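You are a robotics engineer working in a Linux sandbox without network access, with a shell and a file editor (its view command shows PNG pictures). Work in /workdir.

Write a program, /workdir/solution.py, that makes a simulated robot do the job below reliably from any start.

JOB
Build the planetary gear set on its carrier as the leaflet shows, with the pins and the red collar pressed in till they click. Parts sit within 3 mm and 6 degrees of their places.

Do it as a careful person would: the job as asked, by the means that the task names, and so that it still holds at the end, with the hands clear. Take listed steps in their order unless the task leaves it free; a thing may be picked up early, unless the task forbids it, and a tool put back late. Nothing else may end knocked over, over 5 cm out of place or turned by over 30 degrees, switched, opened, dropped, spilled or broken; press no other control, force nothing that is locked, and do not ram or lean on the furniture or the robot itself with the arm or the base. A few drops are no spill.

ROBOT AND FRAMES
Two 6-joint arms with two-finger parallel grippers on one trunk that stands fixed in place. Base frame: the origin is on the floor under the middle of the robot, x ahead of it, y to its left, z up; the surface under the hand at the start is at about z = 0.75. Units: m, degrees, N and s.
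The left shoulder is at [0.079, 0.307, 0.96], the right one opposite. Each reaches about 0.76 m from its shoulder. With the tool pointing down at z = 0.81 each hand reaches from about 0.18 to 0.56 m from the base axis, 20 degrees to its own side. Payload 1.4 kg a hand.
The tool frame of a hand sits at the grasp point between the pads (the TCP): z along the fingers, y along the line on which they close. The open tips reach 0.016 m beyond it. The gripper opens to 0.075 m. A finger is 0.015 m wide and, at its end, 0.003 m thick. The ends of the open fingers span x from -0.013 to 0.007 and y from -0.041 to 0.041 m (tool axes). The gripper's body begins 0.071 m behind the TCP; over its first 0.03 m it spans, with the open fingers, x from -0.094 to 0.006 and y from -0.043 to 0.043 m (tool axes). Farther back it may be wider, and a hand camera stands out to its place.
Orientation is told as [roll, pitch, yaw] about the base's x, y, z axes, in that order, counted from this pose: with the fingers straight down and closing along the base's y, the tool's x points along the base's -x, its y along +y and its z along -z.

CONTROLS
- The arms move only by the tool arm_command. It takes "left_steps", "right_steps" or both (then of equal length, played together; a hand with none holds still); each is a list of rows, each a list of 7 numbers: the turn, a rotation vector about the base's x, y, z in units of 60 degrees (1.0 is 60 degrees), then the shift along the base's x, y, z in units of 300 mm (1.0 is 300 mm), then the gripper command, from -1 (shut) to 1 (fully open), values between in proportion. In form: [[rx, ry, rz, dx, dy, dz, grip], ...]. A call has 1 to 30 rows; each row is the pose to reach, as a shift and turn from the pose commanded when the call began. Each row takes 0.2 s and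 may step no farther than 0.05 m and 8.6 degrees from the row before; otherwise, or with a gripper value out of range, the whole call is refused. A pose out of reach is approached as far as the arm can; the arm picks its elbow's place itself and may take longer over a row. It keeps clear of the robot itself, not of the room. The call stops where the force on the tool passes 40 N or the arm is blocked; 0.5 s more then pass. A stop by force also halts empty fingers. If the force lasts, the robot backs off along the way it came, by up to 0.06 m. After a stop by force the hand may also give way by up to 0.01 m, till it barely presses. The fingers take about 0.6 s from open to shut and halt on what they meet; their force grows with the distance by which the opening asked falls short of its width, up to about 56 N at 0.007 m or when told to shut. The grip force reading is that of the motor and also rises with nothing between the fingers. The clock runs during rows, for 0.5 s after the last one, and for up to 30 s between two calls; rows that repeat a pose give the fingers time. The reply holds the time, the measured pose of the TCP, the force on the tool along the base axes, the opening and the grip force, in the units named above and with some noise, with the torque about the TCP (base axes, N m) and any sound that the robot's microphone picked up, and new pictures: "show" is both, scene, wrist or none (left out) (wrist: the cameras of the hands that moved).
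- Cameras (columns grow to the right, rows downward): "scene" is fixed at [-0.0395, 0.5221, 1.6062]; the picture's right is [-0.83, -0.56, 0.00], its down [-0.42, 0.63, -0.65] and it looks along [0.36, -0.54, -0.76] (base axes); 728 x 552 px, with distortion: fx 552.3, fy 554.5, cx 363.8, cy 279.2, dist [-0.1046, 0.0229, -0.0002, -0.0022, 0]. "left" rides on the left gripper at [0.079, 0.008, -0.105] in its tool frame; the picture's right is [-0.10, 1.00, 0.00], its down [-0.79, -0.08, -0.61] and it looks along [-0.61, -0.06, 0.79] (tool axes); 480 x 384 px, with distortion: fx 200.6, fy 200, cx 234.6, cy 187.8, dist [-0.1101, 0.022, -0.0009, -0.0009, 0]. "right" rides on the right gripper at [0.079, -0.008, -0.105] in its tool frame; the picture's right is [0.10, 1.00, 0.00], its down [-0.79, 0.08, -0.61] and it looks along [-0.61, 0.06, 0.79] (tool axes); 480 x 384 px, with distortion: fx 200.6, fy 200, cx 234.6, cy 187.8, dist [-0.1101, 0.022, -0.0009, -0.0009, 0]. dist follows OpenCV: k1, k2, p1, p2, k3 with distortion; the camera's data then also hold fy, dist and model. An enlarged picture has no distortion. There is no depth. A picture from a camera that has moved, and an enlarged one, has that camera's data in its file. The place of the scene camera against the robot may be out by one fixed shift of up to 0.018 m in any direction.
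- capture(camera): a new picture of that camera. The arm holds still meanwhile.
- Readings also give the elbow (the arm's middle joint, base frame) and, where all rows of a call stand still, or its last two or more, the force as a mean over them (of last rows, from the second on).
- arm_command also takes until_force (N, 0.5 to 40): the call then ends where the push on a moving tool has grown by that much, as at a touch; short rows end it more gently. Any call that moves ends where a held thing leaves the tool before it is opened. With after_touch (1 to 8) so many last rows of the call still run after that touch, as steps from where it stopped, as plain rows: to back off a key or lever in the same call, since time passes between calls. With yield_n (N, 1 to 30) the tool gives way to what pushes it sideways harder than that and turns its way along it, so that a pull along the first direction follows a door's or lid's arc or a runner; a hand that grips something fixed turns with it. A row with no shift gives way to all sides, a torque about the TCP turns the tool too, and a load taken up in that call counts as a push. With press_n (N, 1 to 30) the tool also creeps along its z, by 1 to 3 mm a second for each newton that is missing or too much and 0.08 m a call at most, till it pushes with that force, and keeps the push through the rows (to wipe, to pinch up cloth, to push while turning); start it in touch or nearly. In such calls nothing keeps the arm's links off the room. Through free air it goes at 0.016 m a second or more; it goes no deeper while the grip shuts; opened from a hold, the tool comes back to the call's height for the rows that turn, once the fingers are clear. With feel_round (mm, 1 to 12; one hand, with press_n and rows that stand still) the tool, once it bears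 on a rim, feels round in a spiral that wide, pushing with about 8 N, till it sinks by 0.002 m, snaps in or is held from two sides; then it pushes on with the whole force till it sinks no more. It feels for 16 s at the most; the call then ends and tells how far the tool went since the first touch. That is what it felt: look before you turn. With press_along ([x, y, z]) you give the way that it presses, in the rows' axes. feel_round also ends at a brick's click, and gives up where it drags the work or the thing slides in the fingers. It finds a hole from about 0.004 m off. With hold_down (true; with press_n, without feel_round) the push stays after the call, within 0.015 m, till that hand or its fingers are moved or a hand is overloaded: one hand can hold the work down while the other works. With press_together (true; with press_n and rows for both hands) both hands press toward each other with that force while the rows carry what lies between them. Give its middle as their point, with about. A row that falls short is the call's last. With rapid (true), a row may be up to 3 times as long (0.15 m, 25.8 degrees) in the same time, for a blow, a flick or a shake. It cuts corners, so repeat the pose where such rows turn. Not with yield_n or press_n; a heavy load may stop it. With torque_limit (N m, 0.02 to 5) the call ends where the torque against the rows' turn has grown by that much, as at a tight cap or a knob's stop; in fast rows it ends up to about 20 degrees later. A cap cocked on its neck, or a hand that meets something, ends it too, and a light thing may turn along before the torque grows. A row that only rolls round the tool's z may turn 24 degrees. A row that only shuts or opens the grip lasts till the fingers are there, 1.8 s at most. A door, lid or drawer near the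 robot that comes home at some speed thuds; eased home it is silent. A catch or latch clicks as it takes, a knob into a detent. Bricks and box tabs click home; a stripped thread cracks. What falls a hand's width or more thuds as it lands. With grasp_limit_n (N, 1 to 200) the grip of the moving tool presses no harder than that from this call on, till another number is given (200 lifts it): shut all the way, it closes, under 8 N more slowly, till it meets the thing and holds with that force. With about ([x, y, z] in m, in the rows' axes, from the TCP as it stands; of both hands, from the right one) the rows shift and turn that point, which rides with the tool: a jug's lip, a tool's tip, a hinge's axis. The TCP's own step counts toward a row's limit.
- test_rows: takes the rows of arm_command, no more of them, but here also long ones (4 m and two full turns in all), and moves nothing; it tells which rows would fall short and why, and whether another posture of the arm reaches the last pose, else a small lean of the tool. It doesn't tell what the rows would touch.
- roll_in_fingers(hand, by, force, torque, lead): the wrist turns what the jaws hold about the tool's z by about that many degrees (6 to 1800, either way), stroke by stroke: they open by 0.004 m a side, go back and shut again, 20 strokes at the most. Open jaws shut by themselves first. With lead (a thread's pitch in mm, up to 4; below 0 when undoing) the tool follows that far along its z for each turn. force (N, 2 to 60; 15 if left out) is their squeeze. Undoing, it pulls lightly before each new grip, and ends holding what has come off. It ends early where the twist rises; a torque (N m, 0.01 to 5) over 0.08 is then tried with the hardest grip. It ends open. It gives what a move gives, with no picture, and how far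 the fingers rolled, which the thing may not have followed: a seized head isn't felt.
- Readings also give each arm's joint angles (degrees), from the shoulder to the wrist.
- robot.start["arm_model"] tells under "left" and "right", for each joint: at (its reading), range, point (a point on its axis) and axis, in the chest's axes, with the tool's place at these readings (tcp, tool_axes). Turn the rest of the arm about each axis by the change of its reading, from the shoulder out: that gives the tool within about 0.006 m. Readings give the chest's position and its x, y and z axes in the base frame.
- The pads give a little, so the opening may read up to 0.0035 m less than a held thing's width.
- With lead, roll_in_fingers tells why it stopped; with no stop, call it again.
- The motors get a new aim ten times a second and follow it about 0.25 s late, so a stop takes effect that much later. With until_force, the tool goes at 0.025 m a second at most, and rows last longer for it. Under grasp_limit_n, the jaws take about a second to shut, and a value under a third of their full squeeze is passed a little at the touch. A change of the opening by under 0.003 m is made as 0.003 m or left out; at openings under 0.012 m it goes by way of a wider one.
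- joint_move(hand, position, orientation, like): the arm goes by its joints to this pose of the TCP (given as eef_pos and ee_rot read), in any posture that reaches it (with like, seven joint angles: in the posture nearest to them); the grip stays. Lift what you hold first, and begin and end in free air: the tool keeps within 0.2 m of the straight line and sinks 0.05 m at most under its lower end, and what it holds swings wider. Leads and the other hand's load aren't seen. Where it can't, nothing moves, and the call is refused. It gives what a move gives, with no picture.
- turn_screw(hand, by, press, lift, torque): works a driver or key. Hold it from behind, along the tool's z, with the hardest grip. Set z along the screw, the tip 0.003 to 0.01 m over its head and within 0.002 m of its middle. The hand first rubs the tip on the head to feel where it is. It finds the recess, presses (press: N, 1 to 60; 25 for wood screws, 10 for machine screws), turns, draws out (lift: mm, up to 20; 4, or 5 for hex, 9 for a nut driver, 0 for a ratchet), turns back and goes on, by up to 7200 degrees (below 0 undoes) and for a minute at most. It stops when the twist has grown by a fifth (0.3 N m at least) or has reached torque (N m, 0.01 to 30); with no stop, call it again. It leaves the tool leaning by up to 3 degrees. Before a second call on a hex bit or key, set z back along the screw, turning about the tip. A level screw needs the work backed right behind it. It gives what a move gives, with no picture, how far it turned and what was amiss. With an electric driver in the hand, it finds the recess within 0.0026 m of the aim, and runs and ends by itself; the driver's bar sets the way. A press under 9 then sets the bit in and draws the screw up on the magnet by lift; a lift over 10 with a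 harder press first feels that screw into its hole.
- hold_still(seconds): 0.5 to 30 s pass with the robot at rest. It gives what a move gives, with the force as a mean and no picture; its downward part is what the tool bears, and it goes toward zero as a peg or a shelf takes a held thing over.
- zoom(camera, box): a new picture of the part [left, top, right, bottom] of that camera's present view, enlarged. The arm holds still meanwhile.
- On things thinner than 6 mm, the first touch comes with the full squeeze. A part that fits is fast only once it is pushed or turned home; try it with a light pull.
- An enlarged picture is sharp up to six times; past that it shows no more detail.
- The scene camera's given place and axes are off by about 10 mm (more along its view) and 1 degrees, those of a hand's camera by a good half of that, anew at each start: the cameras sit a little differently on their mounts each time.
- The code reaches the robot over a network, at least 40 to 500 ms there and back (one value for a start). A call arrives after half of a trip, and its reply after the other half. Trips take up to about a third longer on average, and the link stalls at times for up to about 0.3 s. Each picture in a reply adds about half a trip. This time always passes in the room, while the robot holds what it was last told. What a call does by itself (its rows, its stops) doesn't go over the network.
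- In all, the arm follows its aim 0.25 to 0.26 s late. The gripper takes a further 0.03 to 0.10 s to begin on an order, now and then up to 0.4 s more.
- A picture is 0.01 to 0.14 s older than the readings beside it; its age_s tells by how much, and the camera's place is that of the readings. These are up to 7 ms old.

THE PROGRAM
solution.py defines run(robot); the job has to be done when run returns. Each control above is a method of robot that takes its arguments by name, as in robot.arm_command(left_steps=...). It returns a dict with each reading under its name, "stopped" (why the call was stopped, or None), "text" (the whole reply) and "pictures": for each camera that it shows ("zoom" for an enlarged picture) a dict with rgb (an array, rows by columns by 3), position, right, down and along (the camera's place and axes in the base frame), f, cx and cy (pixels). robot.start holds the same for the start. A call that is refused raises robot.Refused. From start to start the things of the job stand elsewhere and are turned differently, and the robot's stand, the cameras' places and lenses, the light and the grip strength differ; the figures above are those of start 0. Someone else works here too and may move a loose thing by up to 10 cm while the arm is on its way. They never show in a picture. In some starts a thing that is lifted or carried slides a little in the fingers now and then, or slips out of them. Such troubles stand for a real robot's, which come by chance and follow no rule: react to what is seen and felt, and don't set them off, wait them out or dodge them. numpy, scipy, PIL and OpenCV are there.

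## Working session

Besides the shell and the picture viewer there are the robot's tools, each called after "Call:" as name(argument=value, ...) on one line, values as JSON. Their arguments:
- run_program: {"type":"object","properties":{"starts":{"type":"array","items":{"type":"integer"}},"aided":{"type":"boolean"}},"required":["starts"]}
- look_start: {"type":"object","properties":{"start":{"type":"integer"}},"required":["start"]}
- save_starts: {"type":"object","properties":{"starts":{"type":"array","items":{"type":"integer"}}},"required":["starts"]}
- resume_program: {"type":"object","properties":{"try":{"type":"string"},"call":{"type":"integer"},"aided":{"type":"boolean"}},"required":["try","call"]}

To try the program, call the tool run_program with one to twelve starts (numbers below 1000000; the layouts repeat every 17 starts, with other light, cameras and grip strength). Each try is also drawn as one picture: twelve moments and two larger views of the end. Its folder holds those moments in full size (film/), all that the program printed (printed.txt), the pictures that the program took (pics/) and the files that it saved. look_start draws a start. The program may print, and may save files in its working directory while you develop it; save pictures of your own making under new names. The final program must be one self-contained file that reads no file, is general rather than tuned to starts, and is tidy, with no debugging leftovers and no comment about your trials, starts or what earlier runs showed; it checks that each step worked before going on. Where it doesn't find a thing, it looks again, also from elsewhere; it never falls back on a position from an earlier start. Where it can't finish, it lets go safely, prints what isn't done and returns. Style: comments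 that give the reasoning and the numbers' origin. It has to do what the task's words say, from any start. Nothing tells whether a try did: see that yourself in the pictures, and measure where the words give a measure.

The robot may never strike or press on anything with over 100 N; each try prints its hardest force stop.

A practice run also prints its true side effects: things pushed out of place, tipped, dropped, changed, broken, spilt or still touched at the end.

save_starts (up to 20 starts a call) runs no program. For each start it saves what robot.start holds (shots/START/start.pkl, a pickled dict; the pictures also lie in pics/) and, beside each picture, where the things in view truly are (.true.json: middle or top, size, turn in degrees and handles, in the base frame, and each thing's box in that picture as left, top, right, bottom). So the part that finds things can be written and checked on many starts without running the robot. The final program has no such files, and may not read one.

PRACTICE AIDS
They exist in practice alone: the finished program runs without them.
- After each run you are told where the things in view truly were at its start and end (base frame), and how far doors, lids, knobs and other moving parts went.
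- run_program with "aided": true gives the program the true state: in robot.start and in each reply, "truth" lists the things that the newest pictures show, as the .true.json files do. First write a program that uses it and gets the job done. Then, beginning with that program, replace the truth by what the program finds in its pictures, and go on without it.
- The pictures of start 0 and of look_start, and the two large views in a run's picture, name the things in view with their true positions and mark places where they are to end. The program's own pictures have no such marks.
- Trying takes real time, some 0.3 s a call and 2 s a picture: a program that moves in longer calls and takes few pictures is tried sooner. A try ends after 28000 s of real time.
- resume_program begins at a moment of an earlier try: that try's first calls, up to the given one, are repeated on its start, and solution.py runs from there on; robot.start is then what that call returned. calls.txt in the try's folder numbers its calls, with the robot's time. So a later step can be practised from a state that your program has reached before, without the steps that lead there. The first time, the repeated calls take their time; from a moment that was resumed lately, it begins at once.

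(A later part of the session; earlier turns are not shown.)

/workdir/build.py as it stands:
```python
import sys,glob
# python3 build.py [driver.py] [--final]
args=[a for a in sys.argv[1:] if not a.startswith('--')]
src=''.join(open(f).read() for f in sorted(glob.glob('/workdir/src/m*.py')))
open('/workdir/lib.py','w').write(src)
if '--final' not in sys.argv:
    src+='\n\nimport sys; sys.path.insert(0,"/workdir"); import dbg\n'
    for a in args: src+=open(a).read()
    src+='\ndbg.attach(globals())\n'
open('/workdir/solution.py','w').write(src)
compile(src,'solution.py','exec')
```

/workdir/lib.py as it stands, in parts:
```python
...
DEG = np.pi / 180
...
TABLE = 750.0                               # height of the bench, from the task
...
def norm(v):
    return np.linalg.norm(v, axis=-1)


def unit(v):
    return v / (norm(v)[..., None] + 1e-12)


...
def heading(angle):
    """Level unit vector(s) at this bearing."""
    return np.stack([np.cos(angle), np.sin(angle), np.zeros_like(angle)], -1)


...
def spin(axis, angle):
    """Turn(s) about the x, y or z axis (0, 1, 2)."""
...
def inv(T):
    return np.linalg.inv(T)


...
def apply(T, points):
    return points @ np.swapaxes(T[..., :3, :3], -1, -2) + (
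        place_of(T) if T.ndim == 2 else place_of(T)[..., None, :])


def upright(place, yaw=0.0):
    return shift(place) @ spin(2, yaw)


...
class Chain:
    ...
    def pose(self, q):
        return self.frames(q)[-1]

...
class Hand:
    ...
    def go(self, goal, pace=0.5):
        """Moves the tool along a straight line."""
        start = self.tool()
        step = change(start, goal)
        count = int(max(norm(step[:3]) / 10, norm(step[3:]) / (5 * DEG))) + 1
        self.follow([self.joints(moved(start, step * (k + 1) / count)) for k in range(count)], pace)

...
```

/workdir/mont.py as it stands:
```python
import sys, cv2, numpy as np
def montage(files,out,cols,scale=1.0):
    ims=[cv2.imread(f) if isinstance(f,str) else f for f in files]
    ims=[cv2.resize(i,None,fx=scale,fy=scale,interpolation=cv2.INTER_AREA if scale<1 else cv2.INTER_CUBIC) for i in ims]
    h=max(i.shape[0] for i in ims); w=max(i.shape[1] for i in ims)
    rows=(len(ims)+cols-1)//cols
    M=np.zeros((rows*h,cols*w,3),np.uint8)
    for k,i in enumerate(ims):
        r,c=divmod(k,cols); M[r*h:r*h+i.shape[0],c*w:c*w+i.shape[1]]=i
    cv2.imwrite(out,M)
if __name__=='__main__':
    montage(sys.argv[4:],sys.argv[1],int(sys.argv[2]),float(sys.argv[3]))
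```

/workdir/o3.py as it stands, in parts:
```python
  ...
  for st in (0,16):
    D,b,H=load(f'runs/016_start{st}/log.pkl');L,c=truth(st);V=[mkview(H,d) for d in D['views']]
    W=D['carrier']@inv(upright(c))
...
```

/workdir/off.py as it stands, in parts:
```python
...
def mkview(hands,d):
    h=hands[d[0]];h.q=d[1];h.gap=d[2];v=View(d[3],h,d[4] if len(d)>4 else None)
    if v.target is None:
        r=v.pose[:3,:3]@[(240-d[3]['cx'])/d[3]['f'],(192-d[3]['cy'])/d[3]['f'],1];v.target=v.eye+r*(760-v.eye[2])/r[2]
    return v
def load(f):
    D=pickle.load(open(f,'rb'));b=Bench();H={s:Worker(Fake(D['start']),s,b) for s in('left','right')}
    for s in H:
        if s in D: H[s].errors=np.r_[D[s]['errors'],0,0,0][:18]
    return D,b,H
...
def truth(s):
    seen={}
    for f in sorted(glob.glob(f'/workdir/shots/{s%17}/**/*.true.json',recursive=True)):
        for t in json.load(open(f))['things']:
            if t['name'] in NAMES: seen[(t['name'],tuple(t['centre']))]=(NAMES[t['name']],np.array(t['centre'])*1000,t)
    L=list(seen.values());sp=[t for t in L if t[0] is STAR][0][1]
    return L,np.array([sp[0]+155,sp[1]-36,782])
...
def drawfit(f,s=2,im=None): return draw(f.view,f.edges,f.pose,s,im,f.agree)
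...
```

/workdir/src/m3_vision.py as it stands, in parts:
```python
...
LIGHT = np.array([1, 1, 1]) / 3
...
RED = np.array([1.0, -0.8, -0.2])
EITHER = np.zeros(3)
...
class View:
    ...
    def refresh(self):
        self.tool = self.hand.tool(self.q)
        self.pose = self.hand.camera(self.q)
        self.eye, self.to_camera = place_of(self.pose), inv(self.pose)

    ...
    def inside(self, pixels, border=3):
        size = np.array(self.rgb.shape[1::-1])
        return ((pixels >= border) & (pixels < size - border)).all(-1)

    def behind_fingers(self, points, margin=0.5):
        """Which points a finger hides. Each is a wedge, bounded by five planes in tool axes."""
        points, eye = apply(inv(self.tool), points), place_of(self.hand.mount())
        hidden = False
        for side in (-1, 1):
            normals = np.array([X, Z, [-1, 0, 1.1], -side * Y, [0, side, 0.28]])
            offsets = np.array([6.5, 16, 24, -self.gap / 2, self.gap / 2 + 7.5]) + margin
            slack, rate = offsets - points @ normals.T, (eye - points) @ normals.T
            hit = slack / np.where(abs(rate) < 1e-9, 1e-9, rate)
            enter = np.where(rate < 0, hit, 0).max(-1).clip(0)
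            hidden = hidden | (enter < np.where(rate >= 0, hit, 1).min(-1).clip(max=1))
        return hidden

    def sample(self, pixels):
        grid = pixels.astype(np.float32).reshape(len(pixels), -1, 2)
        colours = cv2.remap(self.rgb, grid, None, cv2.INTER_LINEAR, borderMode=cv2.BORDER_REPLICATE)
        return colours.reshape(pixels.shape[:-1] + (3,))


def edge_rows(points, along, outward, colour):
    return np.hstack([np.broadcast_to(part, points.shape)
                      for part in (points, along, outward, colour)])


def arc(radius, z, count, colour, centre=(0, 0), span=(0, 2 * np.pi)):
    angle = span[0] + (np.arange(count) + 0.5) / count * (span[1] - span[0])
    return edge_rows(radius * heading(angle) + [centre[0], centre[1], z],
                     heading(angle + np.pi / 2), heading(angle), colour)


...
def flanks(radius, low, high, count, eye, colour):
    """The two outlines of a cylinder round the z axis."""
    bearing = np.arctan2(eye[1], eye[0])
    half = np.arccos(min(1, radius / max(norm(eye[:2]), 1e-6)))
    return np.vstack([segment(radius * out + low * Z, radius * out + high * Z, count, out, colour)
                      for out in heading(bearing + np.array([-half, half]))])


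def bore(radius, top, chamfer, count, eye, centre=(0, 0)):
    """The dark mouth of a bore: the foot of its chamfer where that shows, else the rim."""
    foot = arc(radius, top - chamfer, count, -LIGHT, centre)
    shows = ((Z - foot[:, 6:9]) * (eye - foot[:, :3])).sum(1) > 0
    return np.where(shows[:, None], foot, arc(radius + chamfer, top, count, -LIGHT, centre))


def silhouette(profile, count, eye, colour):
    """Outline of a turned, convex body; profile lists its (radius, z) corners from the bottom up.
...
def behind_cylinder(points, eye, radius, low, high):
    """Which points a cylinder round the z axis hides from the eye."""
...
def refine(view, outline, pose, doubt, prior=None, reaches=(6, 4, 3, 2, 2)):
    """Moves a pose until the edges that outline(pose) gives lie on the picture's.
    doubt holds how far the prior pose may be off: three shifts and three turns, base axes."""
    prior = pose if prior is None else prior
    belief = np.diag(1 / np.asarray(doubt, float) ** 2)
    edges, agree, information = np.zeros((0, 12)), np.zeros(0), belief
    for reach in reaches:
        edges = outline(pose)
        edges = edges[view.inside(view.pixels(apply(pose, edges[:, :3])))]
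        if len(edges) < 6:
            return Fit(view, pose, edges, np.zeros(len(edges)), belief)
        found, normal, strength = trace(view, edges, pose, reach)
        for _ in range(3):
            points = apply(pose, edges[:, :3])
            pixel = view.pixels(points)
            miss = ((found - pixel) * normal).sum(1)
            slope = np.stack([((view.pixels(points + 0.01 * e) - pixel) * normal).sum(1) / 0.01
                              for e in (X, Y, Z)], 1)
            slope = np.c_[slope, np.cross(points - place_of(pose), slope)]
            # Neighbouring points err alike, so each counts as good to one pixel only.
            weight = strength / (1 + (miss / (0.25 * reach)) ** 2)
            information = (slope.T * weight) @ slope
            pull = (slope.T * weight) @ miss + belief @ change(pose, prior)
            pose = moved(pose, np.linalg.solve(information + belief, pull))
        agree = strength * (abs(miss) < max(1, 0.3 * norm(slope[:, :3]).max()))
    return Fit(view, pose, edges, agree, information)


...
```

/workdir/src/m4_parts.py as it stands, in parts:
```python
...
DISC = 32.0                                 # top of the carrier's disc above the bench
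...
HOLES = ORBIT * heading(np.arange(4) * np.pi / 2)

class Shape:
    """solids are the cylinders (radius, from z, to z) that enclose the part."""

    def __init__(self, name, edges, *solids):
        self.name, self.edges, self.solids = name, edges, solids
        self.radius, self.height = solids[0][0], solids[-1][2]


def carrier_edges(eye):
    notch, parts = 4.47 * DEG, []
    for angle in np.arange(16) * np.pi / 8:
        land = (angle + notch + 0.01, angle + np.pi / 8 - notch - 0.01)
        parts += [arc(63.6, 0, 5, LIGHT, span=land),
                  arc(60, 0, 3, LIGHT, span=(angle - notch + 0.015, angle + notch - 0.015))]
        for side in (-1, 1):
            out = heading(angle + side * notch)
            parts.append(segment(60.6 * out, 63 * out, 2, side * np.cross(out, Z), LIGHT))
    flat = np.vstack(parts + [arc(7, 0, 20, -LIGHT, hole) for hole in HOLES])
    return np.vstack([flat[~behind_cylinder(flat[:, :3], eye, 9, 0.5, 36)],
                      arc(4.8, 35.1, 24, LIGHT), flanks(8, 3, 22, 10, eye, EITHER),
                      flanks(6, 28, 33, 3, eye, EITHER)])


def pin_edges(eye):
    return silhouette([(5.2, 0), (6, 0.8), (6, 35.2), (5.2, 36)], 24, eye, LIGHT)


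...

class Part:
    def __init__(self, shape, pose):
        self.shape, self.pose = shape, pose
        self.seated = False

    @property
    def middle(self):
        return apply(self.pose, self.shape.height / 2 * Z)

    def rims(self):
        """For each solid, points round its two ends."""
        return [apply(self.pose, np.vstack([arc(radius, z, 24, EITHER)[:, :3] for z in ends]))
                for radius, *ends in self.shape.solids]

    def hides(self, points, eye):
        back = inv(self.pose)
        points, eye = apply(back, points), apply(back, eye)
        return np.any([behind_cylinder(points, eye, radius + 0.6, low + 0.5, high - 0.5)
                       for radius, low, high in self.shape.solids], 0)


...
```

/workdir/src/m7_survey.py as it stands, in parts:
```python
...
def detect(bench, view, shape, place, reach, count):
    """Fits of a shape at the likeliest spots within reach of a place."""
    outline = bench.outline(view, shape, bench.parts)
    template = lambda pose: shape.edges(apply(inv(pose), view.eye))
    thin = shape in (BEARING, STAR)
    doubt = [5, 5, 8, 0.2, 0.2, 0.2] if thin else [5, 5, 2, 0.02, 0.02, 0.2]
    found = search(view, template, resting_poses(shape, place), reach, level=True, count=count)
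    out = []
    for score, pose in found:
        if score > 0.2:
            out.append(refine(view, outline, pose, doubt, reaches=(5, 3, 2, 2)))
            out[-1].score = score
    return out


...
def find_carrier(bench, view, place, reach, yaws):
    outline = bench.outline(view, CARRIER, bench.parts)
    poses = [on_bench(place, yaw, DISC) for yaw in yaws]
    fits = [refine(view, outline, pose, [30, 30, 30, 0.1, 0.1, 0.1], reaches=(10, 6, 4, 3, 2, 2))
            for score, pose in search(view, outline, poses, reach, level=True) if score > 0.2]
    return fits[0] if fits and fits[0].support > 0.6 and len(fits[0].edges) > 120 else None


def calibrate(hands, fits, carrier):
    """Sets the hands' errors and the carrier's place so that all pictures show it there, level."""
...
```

View /workdir/v/a.png

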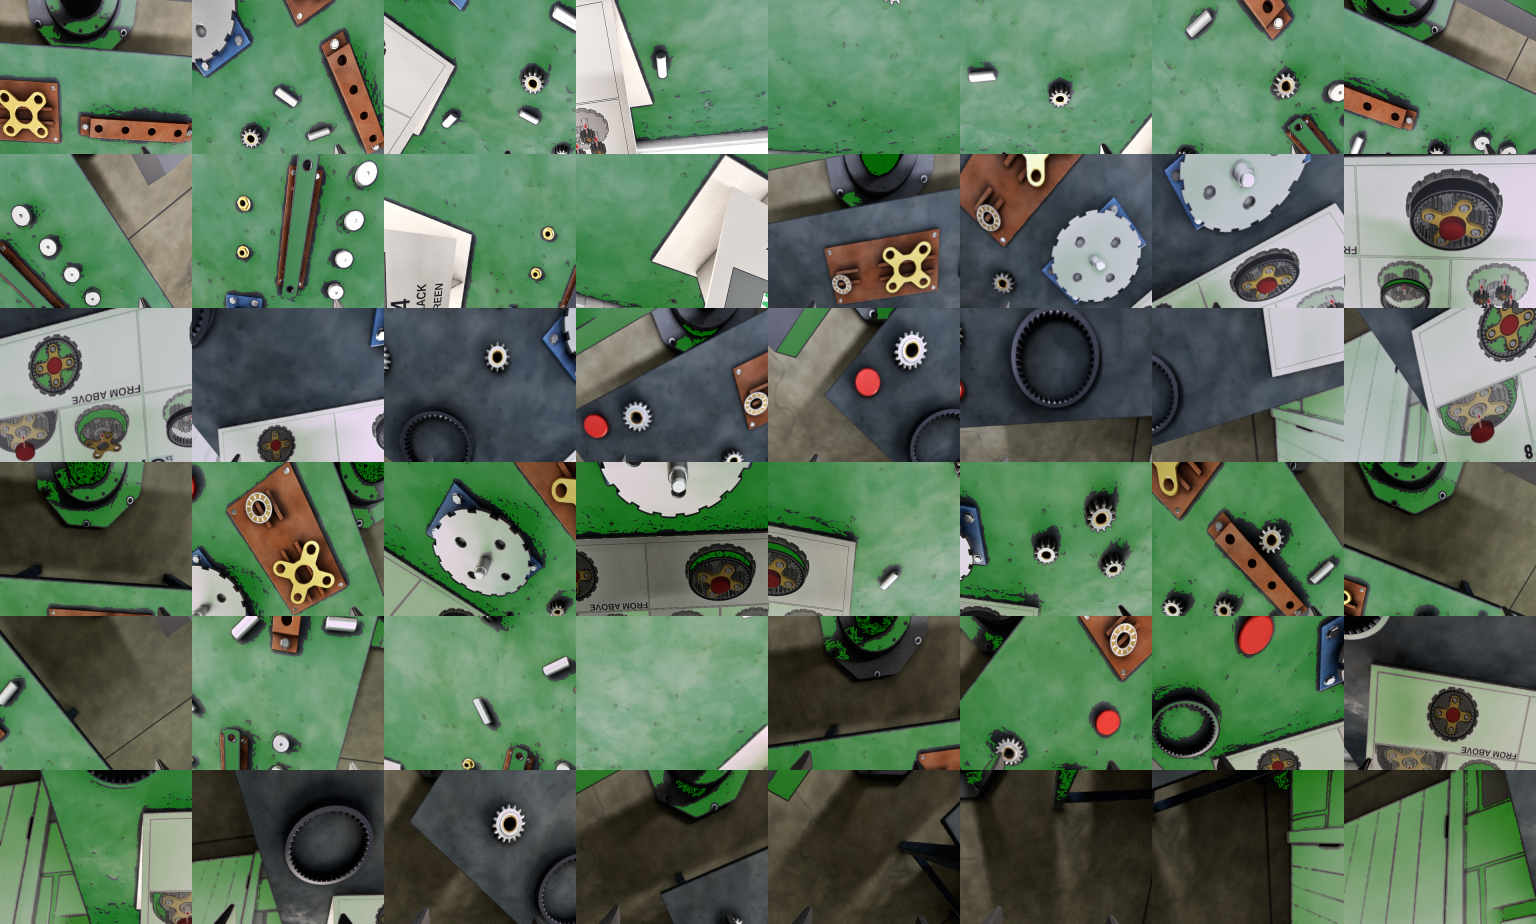

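```bash
cd /workdir; cat > o6.py <<'E'
from off import *
import sys
def regions(view):
    log=np.log(cv2.GaussianBlur(view.rgb,(0,0),1.3)+20);grey=log.mean(-1)
    slope=norm(np.dstack([cv2.Sobel(log,-1,1,0),cv2.Sobel(log,-1,0,1)]))/8
    labels,count=ndimage.label(ndimage.binary_opening(slope<0.04,iterations=2))
    core=ndimage.distance_transform_edt(labels>0)>8
    band=abs(cv2.GaussianBlur(grey,(0,0),2)-cv2.GaussianBlur(grey,(0,0),4))
    for k in range(1,count+1):
        m=core&(labels==k)
        if m.sum()>300: yield labels==k,np.median(band[m])*1000,np.median((log[...,2]-log[...,0])[m]),np.exp(np.median(grey[m]))-20,m.sum()
ims=[]
for st in map(int,sys.argv[1:]):
    D,b,H=load(f'runs/016_start{st}/log.pkl');V=[mkview(H,d) for d in D['views']]
    for v in V:
            im=v.lens['rgb'][...,::-1].copy()
            for m,t,c,g,a in regions(v):
                if t>2.5: im[m,1]=im[m,1]//2+100
                if a>2500:
                    d=ndimage.distance_transform_edt(np.pad(m,1));y,x=np.unravel_index(d.argmax(),d.shape)
                    cv2.putText(im,'%.1f %d %d'%(t,c*100,g),(int(min(max(x-90,0),290)),int(max(y,25))),0,1,(255,0,255),3)
            ims.append(im)
montage(ims,'v/a.png',8,0.45)
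E
rm -f v/a.png; python3 o6.py 16 5
```

```text
(no output)
```

View /workdir/v/a.png

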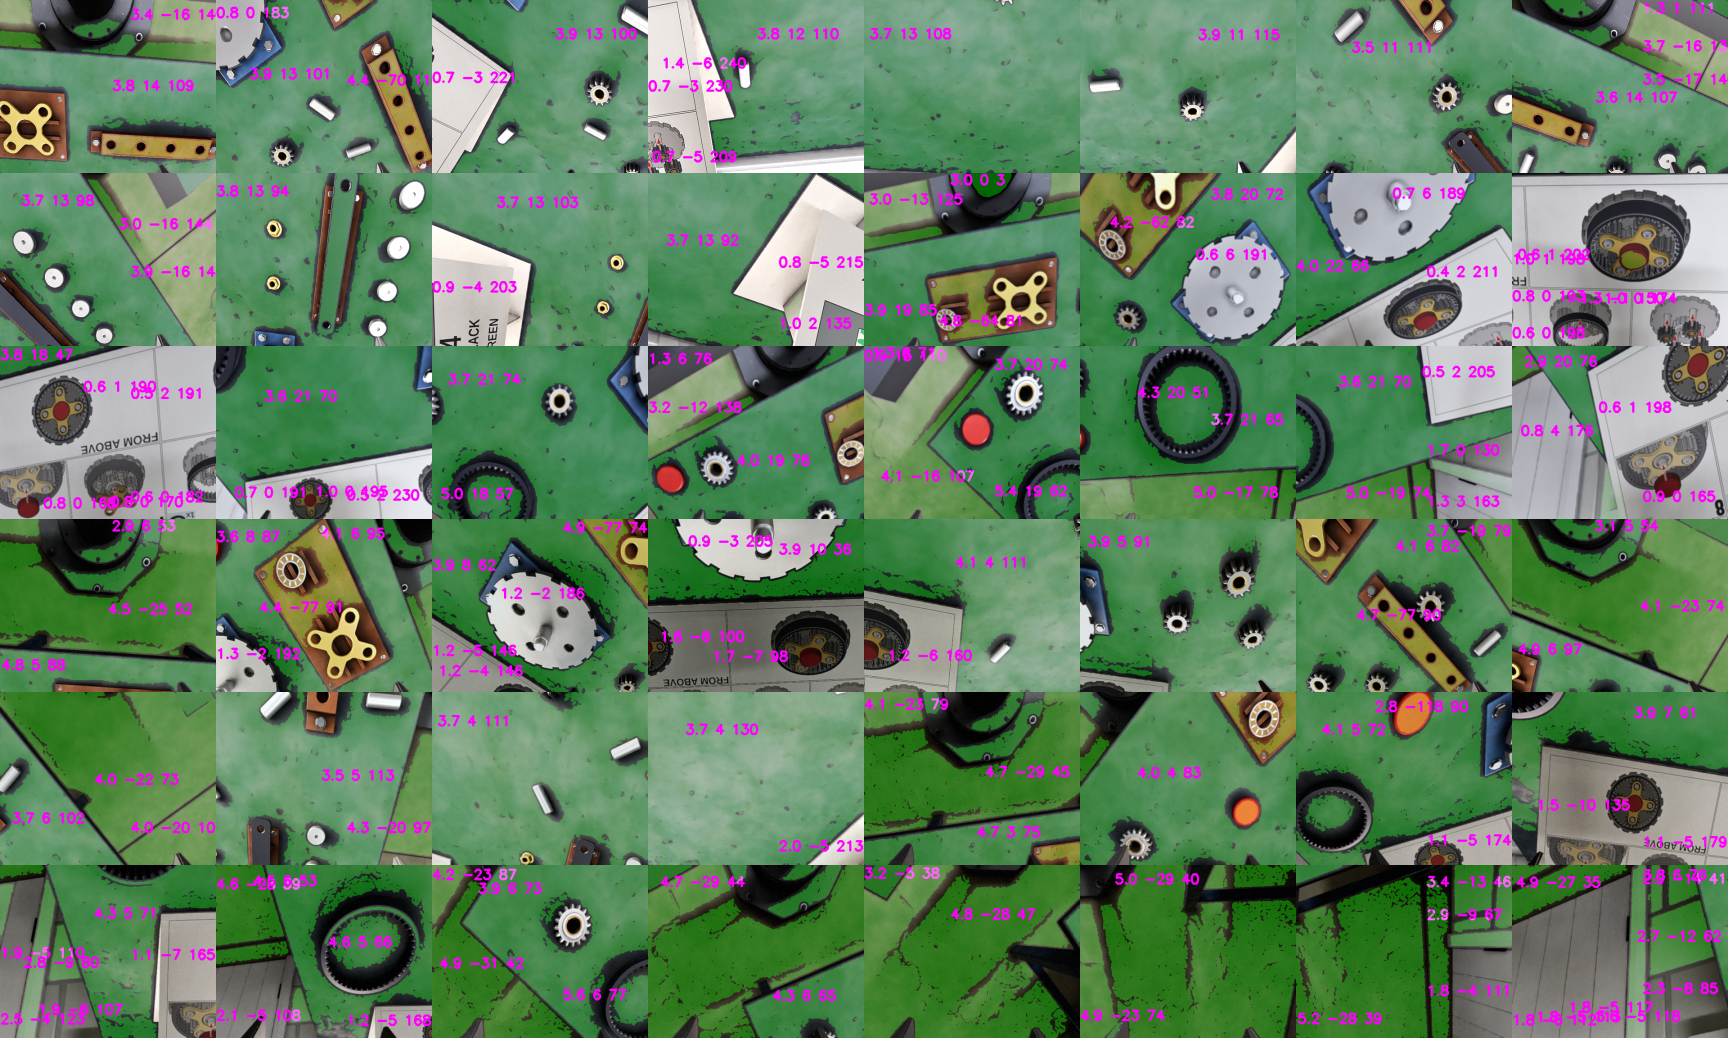

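```bash
cd /workdir; python3 - <<'E'
import re
s=open('src/m4_parts.py').read()
a=s.index('class Shape:');b=s.index('def carrier_edges')
s=s[:a]+'''class Shape:
    """A kind of part.

    edges(eye, up) gives its edge table, solids the cylinders (radius, from z, to z) that enclose
    it, and teeth their number with the radius and height of a circle that runs over their ends.
    width is what the fingers close on, and grip how far above its lower face their tips go.
    """

    def __init__(self, name, edges, solids, width=0, grip=0, teeth=None, hollow=0):
        self.name, self.edges, self.solids = name, edges, solids
        self.width, self.grip, self.teeth, self.hollow = width, grip, teeth, hollow
        self.radius, self.height = solids[0][0], solids[-1][2]

    def seen_from(self, eye, pose):
        return self.edges(apply(inv(pose), eye), pose[2, :3])


'''+s[b:]
s=s.replace('def carrier_edges(eye):','def carrier_edges(eye, up):')
a=s.index('def pin_edges');b=s.index('class Part:')
s=s[:a]+'''def pin_edges(eye, up):
    """The light comes from above: it shows a lying pin's side and a standing pin's end."""
    if abs(up[2]) > 0.7:
        edges = silhouette([(5, 0), (6, 1), (6, 35), (5, 36)], 24, eye, EITHER)
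        return np.vstack([edges[edges[:, 2] < 34.5], arc(5, 36, 24, LIGHT)])
    edges = [flanks(6, 2, 34, 12, eye, LIGHT)]
    for z, out in ((0.6, -Z), (35.4, Z)):
        rim = arc(5.8, z, 28, LIGHT)
        rim = rim[(rim[:, 6:9] * unit(eye - rim[:, :3])).sum(1) > 0.25]
        edges.append(edge_rows(rim[:, :3], rim[:, 3:6], out, LIGHT))
    return np.vstack(edges)


def bearing_edges(eye, up):
    return np.vstack([arc(16.3, 4, 48, LIGHT), bore(8.2, 4, 0.4, 28, eye)])


def sun_edges(eye, up):
    root = arc(16.66, 16.9, 48, LIGHT)
    return np.vstack([root[~behind_cylinder(root[:, :3], eye, 13, 17, 22)],
                      arc(8, 22, 32, -LIGHT)])


def pinion_edges(eye, up):
    return np.vstack([arc(11.6, 20, 48, LIGHT), bore(5.9, 20, 1.1, 32, eye)])


def ring_edges(eye, up):
    return np.vstack([arc(59, 20, 100, EITHER), arc(53.4, 20, 100, -LIGHT)])


def star_edges(eye, up):
    parts = [bore(12.8, 5, 0.8, 32, eye)]
    for k, hole in enumerate(HOLES):
        angle = k * np.pi / 2
        parts += [arc(6.6, 5, 16, -LIGHT, hole),
                  arc(11, 5, 14, LIGHT, hole, (angle - np.pi / 2, angle + np.pi / 2))]
    return np.vstack(parts)


def collar_edges(eye, up):
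    return silhouette([(16.5, 0), (18, 1.5), (18, 10.5), (16.5, 12)], 56, eye, RED)


CARRIER = Shape('carrier', carrier_edges, [(64, -DISC, 0), (8, 0, 26), (6, 26, 35)])
PIN = Shape('pin', pin_edges, [(6, 0, 36)], width=12, grip=16)
BEARING = Shape('bearing', bearing_edges, [(16.5, 0, 4)], width=33, grip=-3)
SUN = Shape('centre gear', sun_edges, [(22, 0, 17), (12.4, 17, 22)], width=43, grip=3,
            teeth=(16, 18.5, 16.5))
PINION = Shape('pinion', pinion_edges, [(16.5, 0, 20)], width=32, grip=6, teeth=(12, 13.5, 19.5))
RING = Shape('ring gear', ring_edges, [(59, 0, 20)], width=11.5, grip=4,
             teeth=(40, 51.5, 19.5), hollow=47.5)
STAR = Shape('star plate', star_edges, [(46, 0, 5)], width=40, grip=-3)
COLLAR = Shape('collar', collar_edges, [(18, 0, 12)], width=36, grip=2)


'''+s[b:]
s=s.replace('''        return np.any([behind_cylinder(points, eye, radius + 0.6, low + 0.5, high - 0.5)
                       for radius, low, high in self.shape.solids], 0)
''','''        hidden = np.any([behind_cylinder(points, eye, radius + 0.6, low + 0.5, high - 0.5)
                         for radius, low, high in self.shape.solids], 0)
        shares = ((np.array([0, self.shape.height]) - points[:, 2:]) / (eye - points)[:, 2:]).clip(0)
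        crossings = points[:, None] + shares[..., None] * (eye - points)[:, None]
        return hidden & (norm(crossings[..., :2]).max(1) >= self.shape.hollow)
''')
s=s.replace('''    def rims(self):''','''    @property
    def stands(self):
        return self.pose[2, 2] > 0.8

    def rims(self):''')
open('src/m4_parts.py','w').write(s)
E
cat > src/m5_bench.py <<'E'


# --------------------------------------------------------------------- bench

PLATFORM = np.array([185.0, 440.0, 875.0])  # front, half width and top of the robot's own plate
LOW = 22.0                                  # racks, trays and loose things are no taller
TALL, SLOPE = 290.0, 2.3                    # the leaflet's stand: its height, and rise over run


def behind_platform(points, eye):
    """Which points on the bench the robot's plate hides from an eye above it."""
    share = (PLATFORM[2] - points[..., 2:]) / np.maximum(eye[..., 2:] - points[..., 2:], 1)
    crossing = points + share.clip(0, 1) * (eye - points)
    return ((np.minimum(crossing[..., 0], points[..., 0] + 25) < PLATFORM[0])
            & (abs(crossing[..., 1]) < PLATFORM[1]))


def disc(radius):
    return cv2.getStructuringElement(cv2.MORPH_ELLIPSE, (2 * radius + 1,) * 2)


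def regions(view):
    """Splits a picture at its edges. Gives a picture of how blue each pixel is, and for each large
    region its mask and how mottled it is; both in logarithms, which exposure leaves alone."""
    log = np.log(cv2.GaussianBlur(view.rgb, (0, 0), 1.3) + 20)
    slope = norm(np.dstack([cv2.Sobel(log, -1, 1, 0), cv2.Sobel(log, -1, 0, 1)])) / 8
    labels, _ = ndimage.label(ndimage.binary_opening(slope < 0.04, iterations=2))
    core = labels * (ndimage.distance_transform_edt(labels > 0) > 8)
    grey = log.mean(-1)
    band = abs(cv2.GaussianBlur(grey, (0, 0), 2) - cv2.GaussianBlur(grey, (0, 0), 4))
    large = np.flatnonzero(np.bincount(core.ravel())[1:] > 400) + 1
    return log[..., 2] - log[..., 0], [(labels == k, np.median(band[core == k])) for k in large]


class Bench:
    """The parts that are known, and a map of the heights of everything else."""
    CELL = 2.0

    def __init__(self):
        x, y = np.meshgrid(np.arange(-100, 1000, self.CELL), np.arange(-720, 780, self.CELL),
                           indexing='ij')
        self.spots = np.dstack([x, y, np.full_like(x, TABLE)])
        self.parts = []
        # Until the bench has been seen, all of it counts as crowded, and its back as tall.
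        self.clutter = np.clip((x - 490) * SLOPE, 70, TALL).astype(np.float32)
        self.bare = np.zeros(x.shape, bool)
        self.paper = np.zeros(x.shape, bool)
        self.seen = np.zeros(x.shape, bool)

    def cells(self, points):
        index = np.rint((points[..., :2] - self.spots[0, 0, :2]) / self.CELL).astype(int)
        return tuple(np.moveaxis(index.clip(0, np.array(self.bare.shape) - 1), -1, 0))

    def footprint(self, points):
        mask = np.zeros(self.bare.shape, np.uint8)
        corners = np.stack(self.cells(points)[::-1], -1).astype(np.int32)
        return cv2.fillConvexPoly(mask, cv2.convexHull(corners), 1) > 0

    def take_in(self, views):
        """Marks what the pictures of one camera show as bare mat and as paper. The mat is mottled
        (0.0035 and more) and paper is not (under 0.002); floor and wood are mottled too, but
        less blue by 0.2 and more."""
        split = [regions(view) for view in views]
        tint = np.percentile(np.concatenate([blue[mask] for blue, found in split
                                             for mask, mottle in found if mottle > 0.0028]), 85)
        for view, (blue, found) in zip(views, split):
            kinds = np.ones(blue.shape, np.uint8)
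            for mask, mottle in found:
                if mottle < 0.0022 and view.rgb[mask].mean() > 90:
                    kinds[mask] = 2
                elif mottle > 0.0028 and abs(np.median(blue[mask]) - tint) < 0.09:
                    kinds[mask & (abs(blue - tint) < 0.17)] = 3
            pixels = view.pixels(self.spots).astype(np.float32)
            kinds = cv2.remap(kinds, pixels, None, cv2.INTER_NEAREST)
            self.seen |= kinds > 0
            self.paper |= kinds == 2
            self.bare |= kinds == 3

    def map_clutter(self):
        """Whatever no picture shows as bare, and is no known part, stands on the bench. Sheets of
        paper lean back from their near edge."""
        taken = ~self.bare
        for part in self.parts:
            if part.shape not in (BEARING, STAR):       # these two lie on a tray, which stays
                mask = self.footprint(np.vstack(part.rims())).astype(np.uint8)
                taken &= cv2.dilate(mask, disc(5)) == 0
        taken = cv2.morphologyEx(taken.astype(np.uint8), cv2.MORPH_OPEN, disc(3)) > 0
        sheets = cv2.morphologyEx((self.paper & taken).astype(np.uint8), cv2.MORPH_CLOSE, disc(6))
        sheets = cv2.morphologyEx(sheets, cv2.MORPH_OPEN, disc(12))
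        sheets = (cv2.dilate(sheets, disc(6)) > 0) & taken
        sheets |= ~self.seen & (self.clutter > 70)
        # The near edge is taken over a width of 120 mm, since a stand's sides are upright.
        behind = np.cumsum(np.maximum.accumulate(ndimage.maximum_filter1d(sheets, 61)), 0)
        sheets = ndimage.binary_propagation(sheets, np.c_[[0, 0, 0], [0, 1, 1], [0, 0, 0]], taken)
        rise = np.clip(behind * self.CELL * SLOPE, LOW, TALL)
        self.clutter = np.where(sheets, rise, taken * LOW).astype(np.float32)

    def relief(self, without=(), margin=2):
        """A function that tells how far points are above whatever lies within margin of them."""
        height = self.clutter + np.float32(TABLE)
        for part in self.parts:
            if part not in without:
                for rim in part.rims():
                    mask = self.footprint(rim)
                    height[mask] = np.maximum(height[mask], rim[:, 2].max())
        height[(abs(self.spots[..., :2]) < PLATFORM[:2]).all(-1)] = PLATFORM[2]
        height = cv2.dilate(height, disc(int(margin / self.CELL)))
        return lambda points: points[..., 2] - height[self.cells(points)]

    def hidden(self, view, points, without):
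        hidden = view.behind_fingers(points) | ~view.inside(view.pixels(points))
        for part in self.parts:
            if part not in without and len(points) and norm(part.middle - points[0]) < 220:
                hidden |= part.hides(points, view.eye)
        return hidden

    def outline(self, view, shape, without=()):
        """A function that gives the edges of a shape which this view would show at a pose."""
        def visible(pose):
            edges = shape.seen_from(view.eye, pose)
            return edges[~self.hidden(view, apply(pose, edges[:, :3]), without)]
        return visible

    def teeth(self, view, shape, pose, without=()):
        """Gives how clearly a gear's teeth show, from 0 to 1, and its pose turned so that one of
        them points along x. Their ends are brighter than the gaps, which makes a wave."""
        count, radius, z = shape.teeth
        angle = np.arange(count * 8) * np.pi / (4 * count)
        points = apply(pose, radius * heading(angle) + z * Z)
        grey = np.log(view.sample(view.pixels(points)).mean(-1) + 20)
        wave = grey - ndimage.uniform_filter1d(grey, 8, mode='wrap')
        wave *= ~ndimage.maximum_filter1d(self.hidden(view, points, without), 8, mode='wrap')
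        phase = wave @ np.exp(1j * count * angle)
        clarity = abs(phase) / np.sqrt((wave @ wave + 0.05) * max(np.count_nonzero(wave), 32) / 2)
        return clarity, pose @ spin(2, np.angle(phase) / count)
E
python3 - <<'E'
s=open('/workdir/src/m3_vision.py').read()
s=s.replace('''        edges = edges[view.inside(view.pixels(apply(pose, edges[:, :3])))]
''','')
s=s.replace("def behind_fingers(self, points, margin=0.5):","def behind_fingers(self, points, margin=1.0):")
open('/workdir/src/m3_vision.py','w').write(s)
s=open('/workdir/src/m7_survey.py').read()
s=s.replace("template = lambda pose: shape.edges(apply(inv(pose), view.eye))","template = lambda pose: shape.seen_from(view.eye, pose)")
open('/workdir/src/m7_survey.py','w').write(s)
E
cat > o1.py <<'E'
from off import *
import time,sys
R=[];S={}
for st in (0,16,3,5,7,9,12,14):
    D,b,H=load(f'runs/016_start{st}/log.pkl');L,c=truth(st);V=[mkview(H,d) for d in D['views']];t=time.time()
    if st==16: L.append((PIN,np.array([669,55,756.]),0))
    if 'carrier' not in D:
        F=[f for f in(find_carrier(b,v,v.target,130,np.arange(-45,45,7.5)*DEG) for v in V if abs(v.target[1])<200 and 330<v.target[0]<650) if f]
        car=Part(CARRIER,upright(c));calibrate(list(H.values()),F,car);print(len(F),end=' ')
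        for v in V:v.refresh()
    else: car=Part(CARRIER,D['carrier'])
    S[st]=(car.pose,{s:H[s].errors for s in H})
    W=car.pose@inv(upright(c));t=time.time()
    for i,v in enumerate(V):
        for sh,n in((PIN,5),(PINION,5),(SUN,2),(BEARING,2),(RING,1),(STAR,1),(COLLAR,1)):
            for f in detect(b,v,sh,v.target,150,n):
                m=Part(sh,f.pose).middle;d=[(norm((apply(W,p)-m)[:2]),k) for k,(s,p,_) in enumerate(L) if s is sh];e,k=min(d)
                near=min((norm((apply(W,p)-m)[:2]),s.name) for s,p,_ in L)
                cl=b.teeth(v,sh,f.pose)[0] if sh.teeth else 0
                R.append((st,i,sh.name,k if e<20 else -1,f.score,f.support,f.agree.sum()/len(sh.seen_from(v.eye,f.pose)),m-apply(W,L[k][1]),near[1] if near[0]<25 else '',cv2.getRectSubPix(drawfit(f,2),(150,150),tuple(map(float,v.pixels(m).clip(0,380*1.25)*2))) if f.support>.4 else None,cl,f.pose))
    print(st,round(time.time()-t,1))
pickle.dump(R,open('det.pkl','wb'));pickle.dump(S,open('cal.pkl','wb'))
E
cat > o2.py <<'E'
from off import *
R=pickle.load(open('det.pkl','rb'));ims=[]
fm=lambda r:'%d:%.2f/%.2f/%.2f%s'%(r[0],r[4],r[6],r[10],r[8][:4] if r[3]<0 else '')
for n in sorted(set(r[2] for r in R)):
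    best={}
    for r in R:
        if r[2]==n and r[3]>=0 and r[6]>best.get((r[0],r[3]),[0]*9)[6]: best[r[0],r[3]]=r
    T=sorted(best.values(),key=lambda r:r[6]);F=sorted([r for r in R if r[2]==n and r[3]<0],key=lambda r:-r[6])
    print(n,len(T),'true low',*map(fm,T[:4]),'minteeth %.2f'%min(r[10] for r in T),'\n   false high',*map(fm,F[:8]))
    ims+=[r[9] if r[9] is not None else np.zeros((150,150,3),np.uint8) for r in (T[:4]+(F*9+T)[:8])]
montage(ims,'v/a.png',12,.8)
E
python3 build.py; rm -f v/a.png; python3 o1.py && python3 o2.py
```

```text
0 19.7
16 18.6
2 3 18.8
1 5 19.5
1 7 20.3
1 9 18.9
2 12 19.7
2 14 21.3
bearing 8 true low 14:0.92/0.89/0.00 16:0.88/0.93/0.00 0:0.94/1.00/0.00 3:0.94/1.00/0.00 minteeth 0.00 
   false high 7:0.85/0.70/0.00cent 9:0.82/0.64/0.00cent 9:0.54/0.63/0.00coll 9:0.57/0.63/0.00coll 3:0.39/0.62/0.00 9:0.82/0.61/0.00cent 5:0.85/0.60/0.00cent 3:0.88/0.59/0.00cent
centre gear 8 true low 5:0.87/0.53/0.92 16:0.82/0.70/0.83 12:0.89/0.81/0.88 7:0.89/0.88/0.89 minteeth 0.79 
   false high 0:0.95/0.97/0.27bear 7:0.95/0.89/0.18bear 9:0.94/0.78/0.24bear 5:0.94/0.76/0.31bear 3:0.95/0.68/0.19bear 12:0.95/0.68/0.09bear 14:0.89/0.68/0.12bear 3:0.95/0.66/0.13bear
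collar 7 true low 5:0.82/0.75/0.00 14:0.83/0.80/0.00 16:0.82/0.88/0.00 9:0.86/0.89/0.00 minteeth 0.00 
   false high 12:0.88/0.87/0.00coll 12:0.64/0.54/0.00 0:0.67/0.52/0.00 14:0.74/0.51/0.00 16:0.67/0.44/0.00 14:0.55/0.42/0.00 12:0.65/0.39/0.00 3:0.55/0.36/0.00
pin 32 true low 5:0.80/0.80/0.00 7:0.89/0.80/0.00 5:0.82/0.87/0.00 0:0.80/0.88/0.00 minteeth 0.00 
   false high 7:0.53/0.78/0.00 9:0.61/0.72/0.00 9:0.79/0.63/0.00pin 14:0.54/0.62/0.00 14:0.49/0.61/0.00 3:0.49/0.60/0.00 12:0.58/0.60/0.00 7:0.53/0.60/0.00
pinion 32 true low 5:0.85/0.16/0.83 9:0.34/0.36/0.96 0:0.91/0.38/0.95 14:0.40/0.40/0.92 minteeth 0.62 
   false high 7:0.91/0.70/0.91pini 12:0.37/0.69/0.23 16:0.81/0.66/0.14 16:0.80/0.66/0.20 16:0.80/0.65/0.17 0:0.82/0.64/0.17 14:0.46/0.63/0.42 16:0.81/0.62/0.16
ring gear 8 true low 16:0.33/0.28/0.63 14:0.39/0.39/0.86 0:0.40/0.41/0.83 12:0.52/0.49/0.66 minteeth 0.53 
   false high 16:0.63/0.44/0.21 12:0.34/0.36/0.26 16:0.49/0.35/0.11 12:0.36/0.34/0.18 7:0.29/0.31/0.08 5:0.27/0.31/0.05 3:0.40/0.29/0.02 0:0.28/0.29/0.13
star plate 8 true low 14:0.88/0.78/0.00 5:0.88/0.78/0.00 9:0.90/0.78/0.00 0:0.92/0.79/0.00 minteeth 0.00 
   false high 3:0.29/0.36/0.00 0:0.28/0.35/0.00 16:0.28/0.33/0.00 14:0.27/0.33/0.00 3:0.25/0.31/0.00 12:0.31/0.31/0.00 3:0.24/0.30/0.00 14:0.29/0.30/0.00
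```

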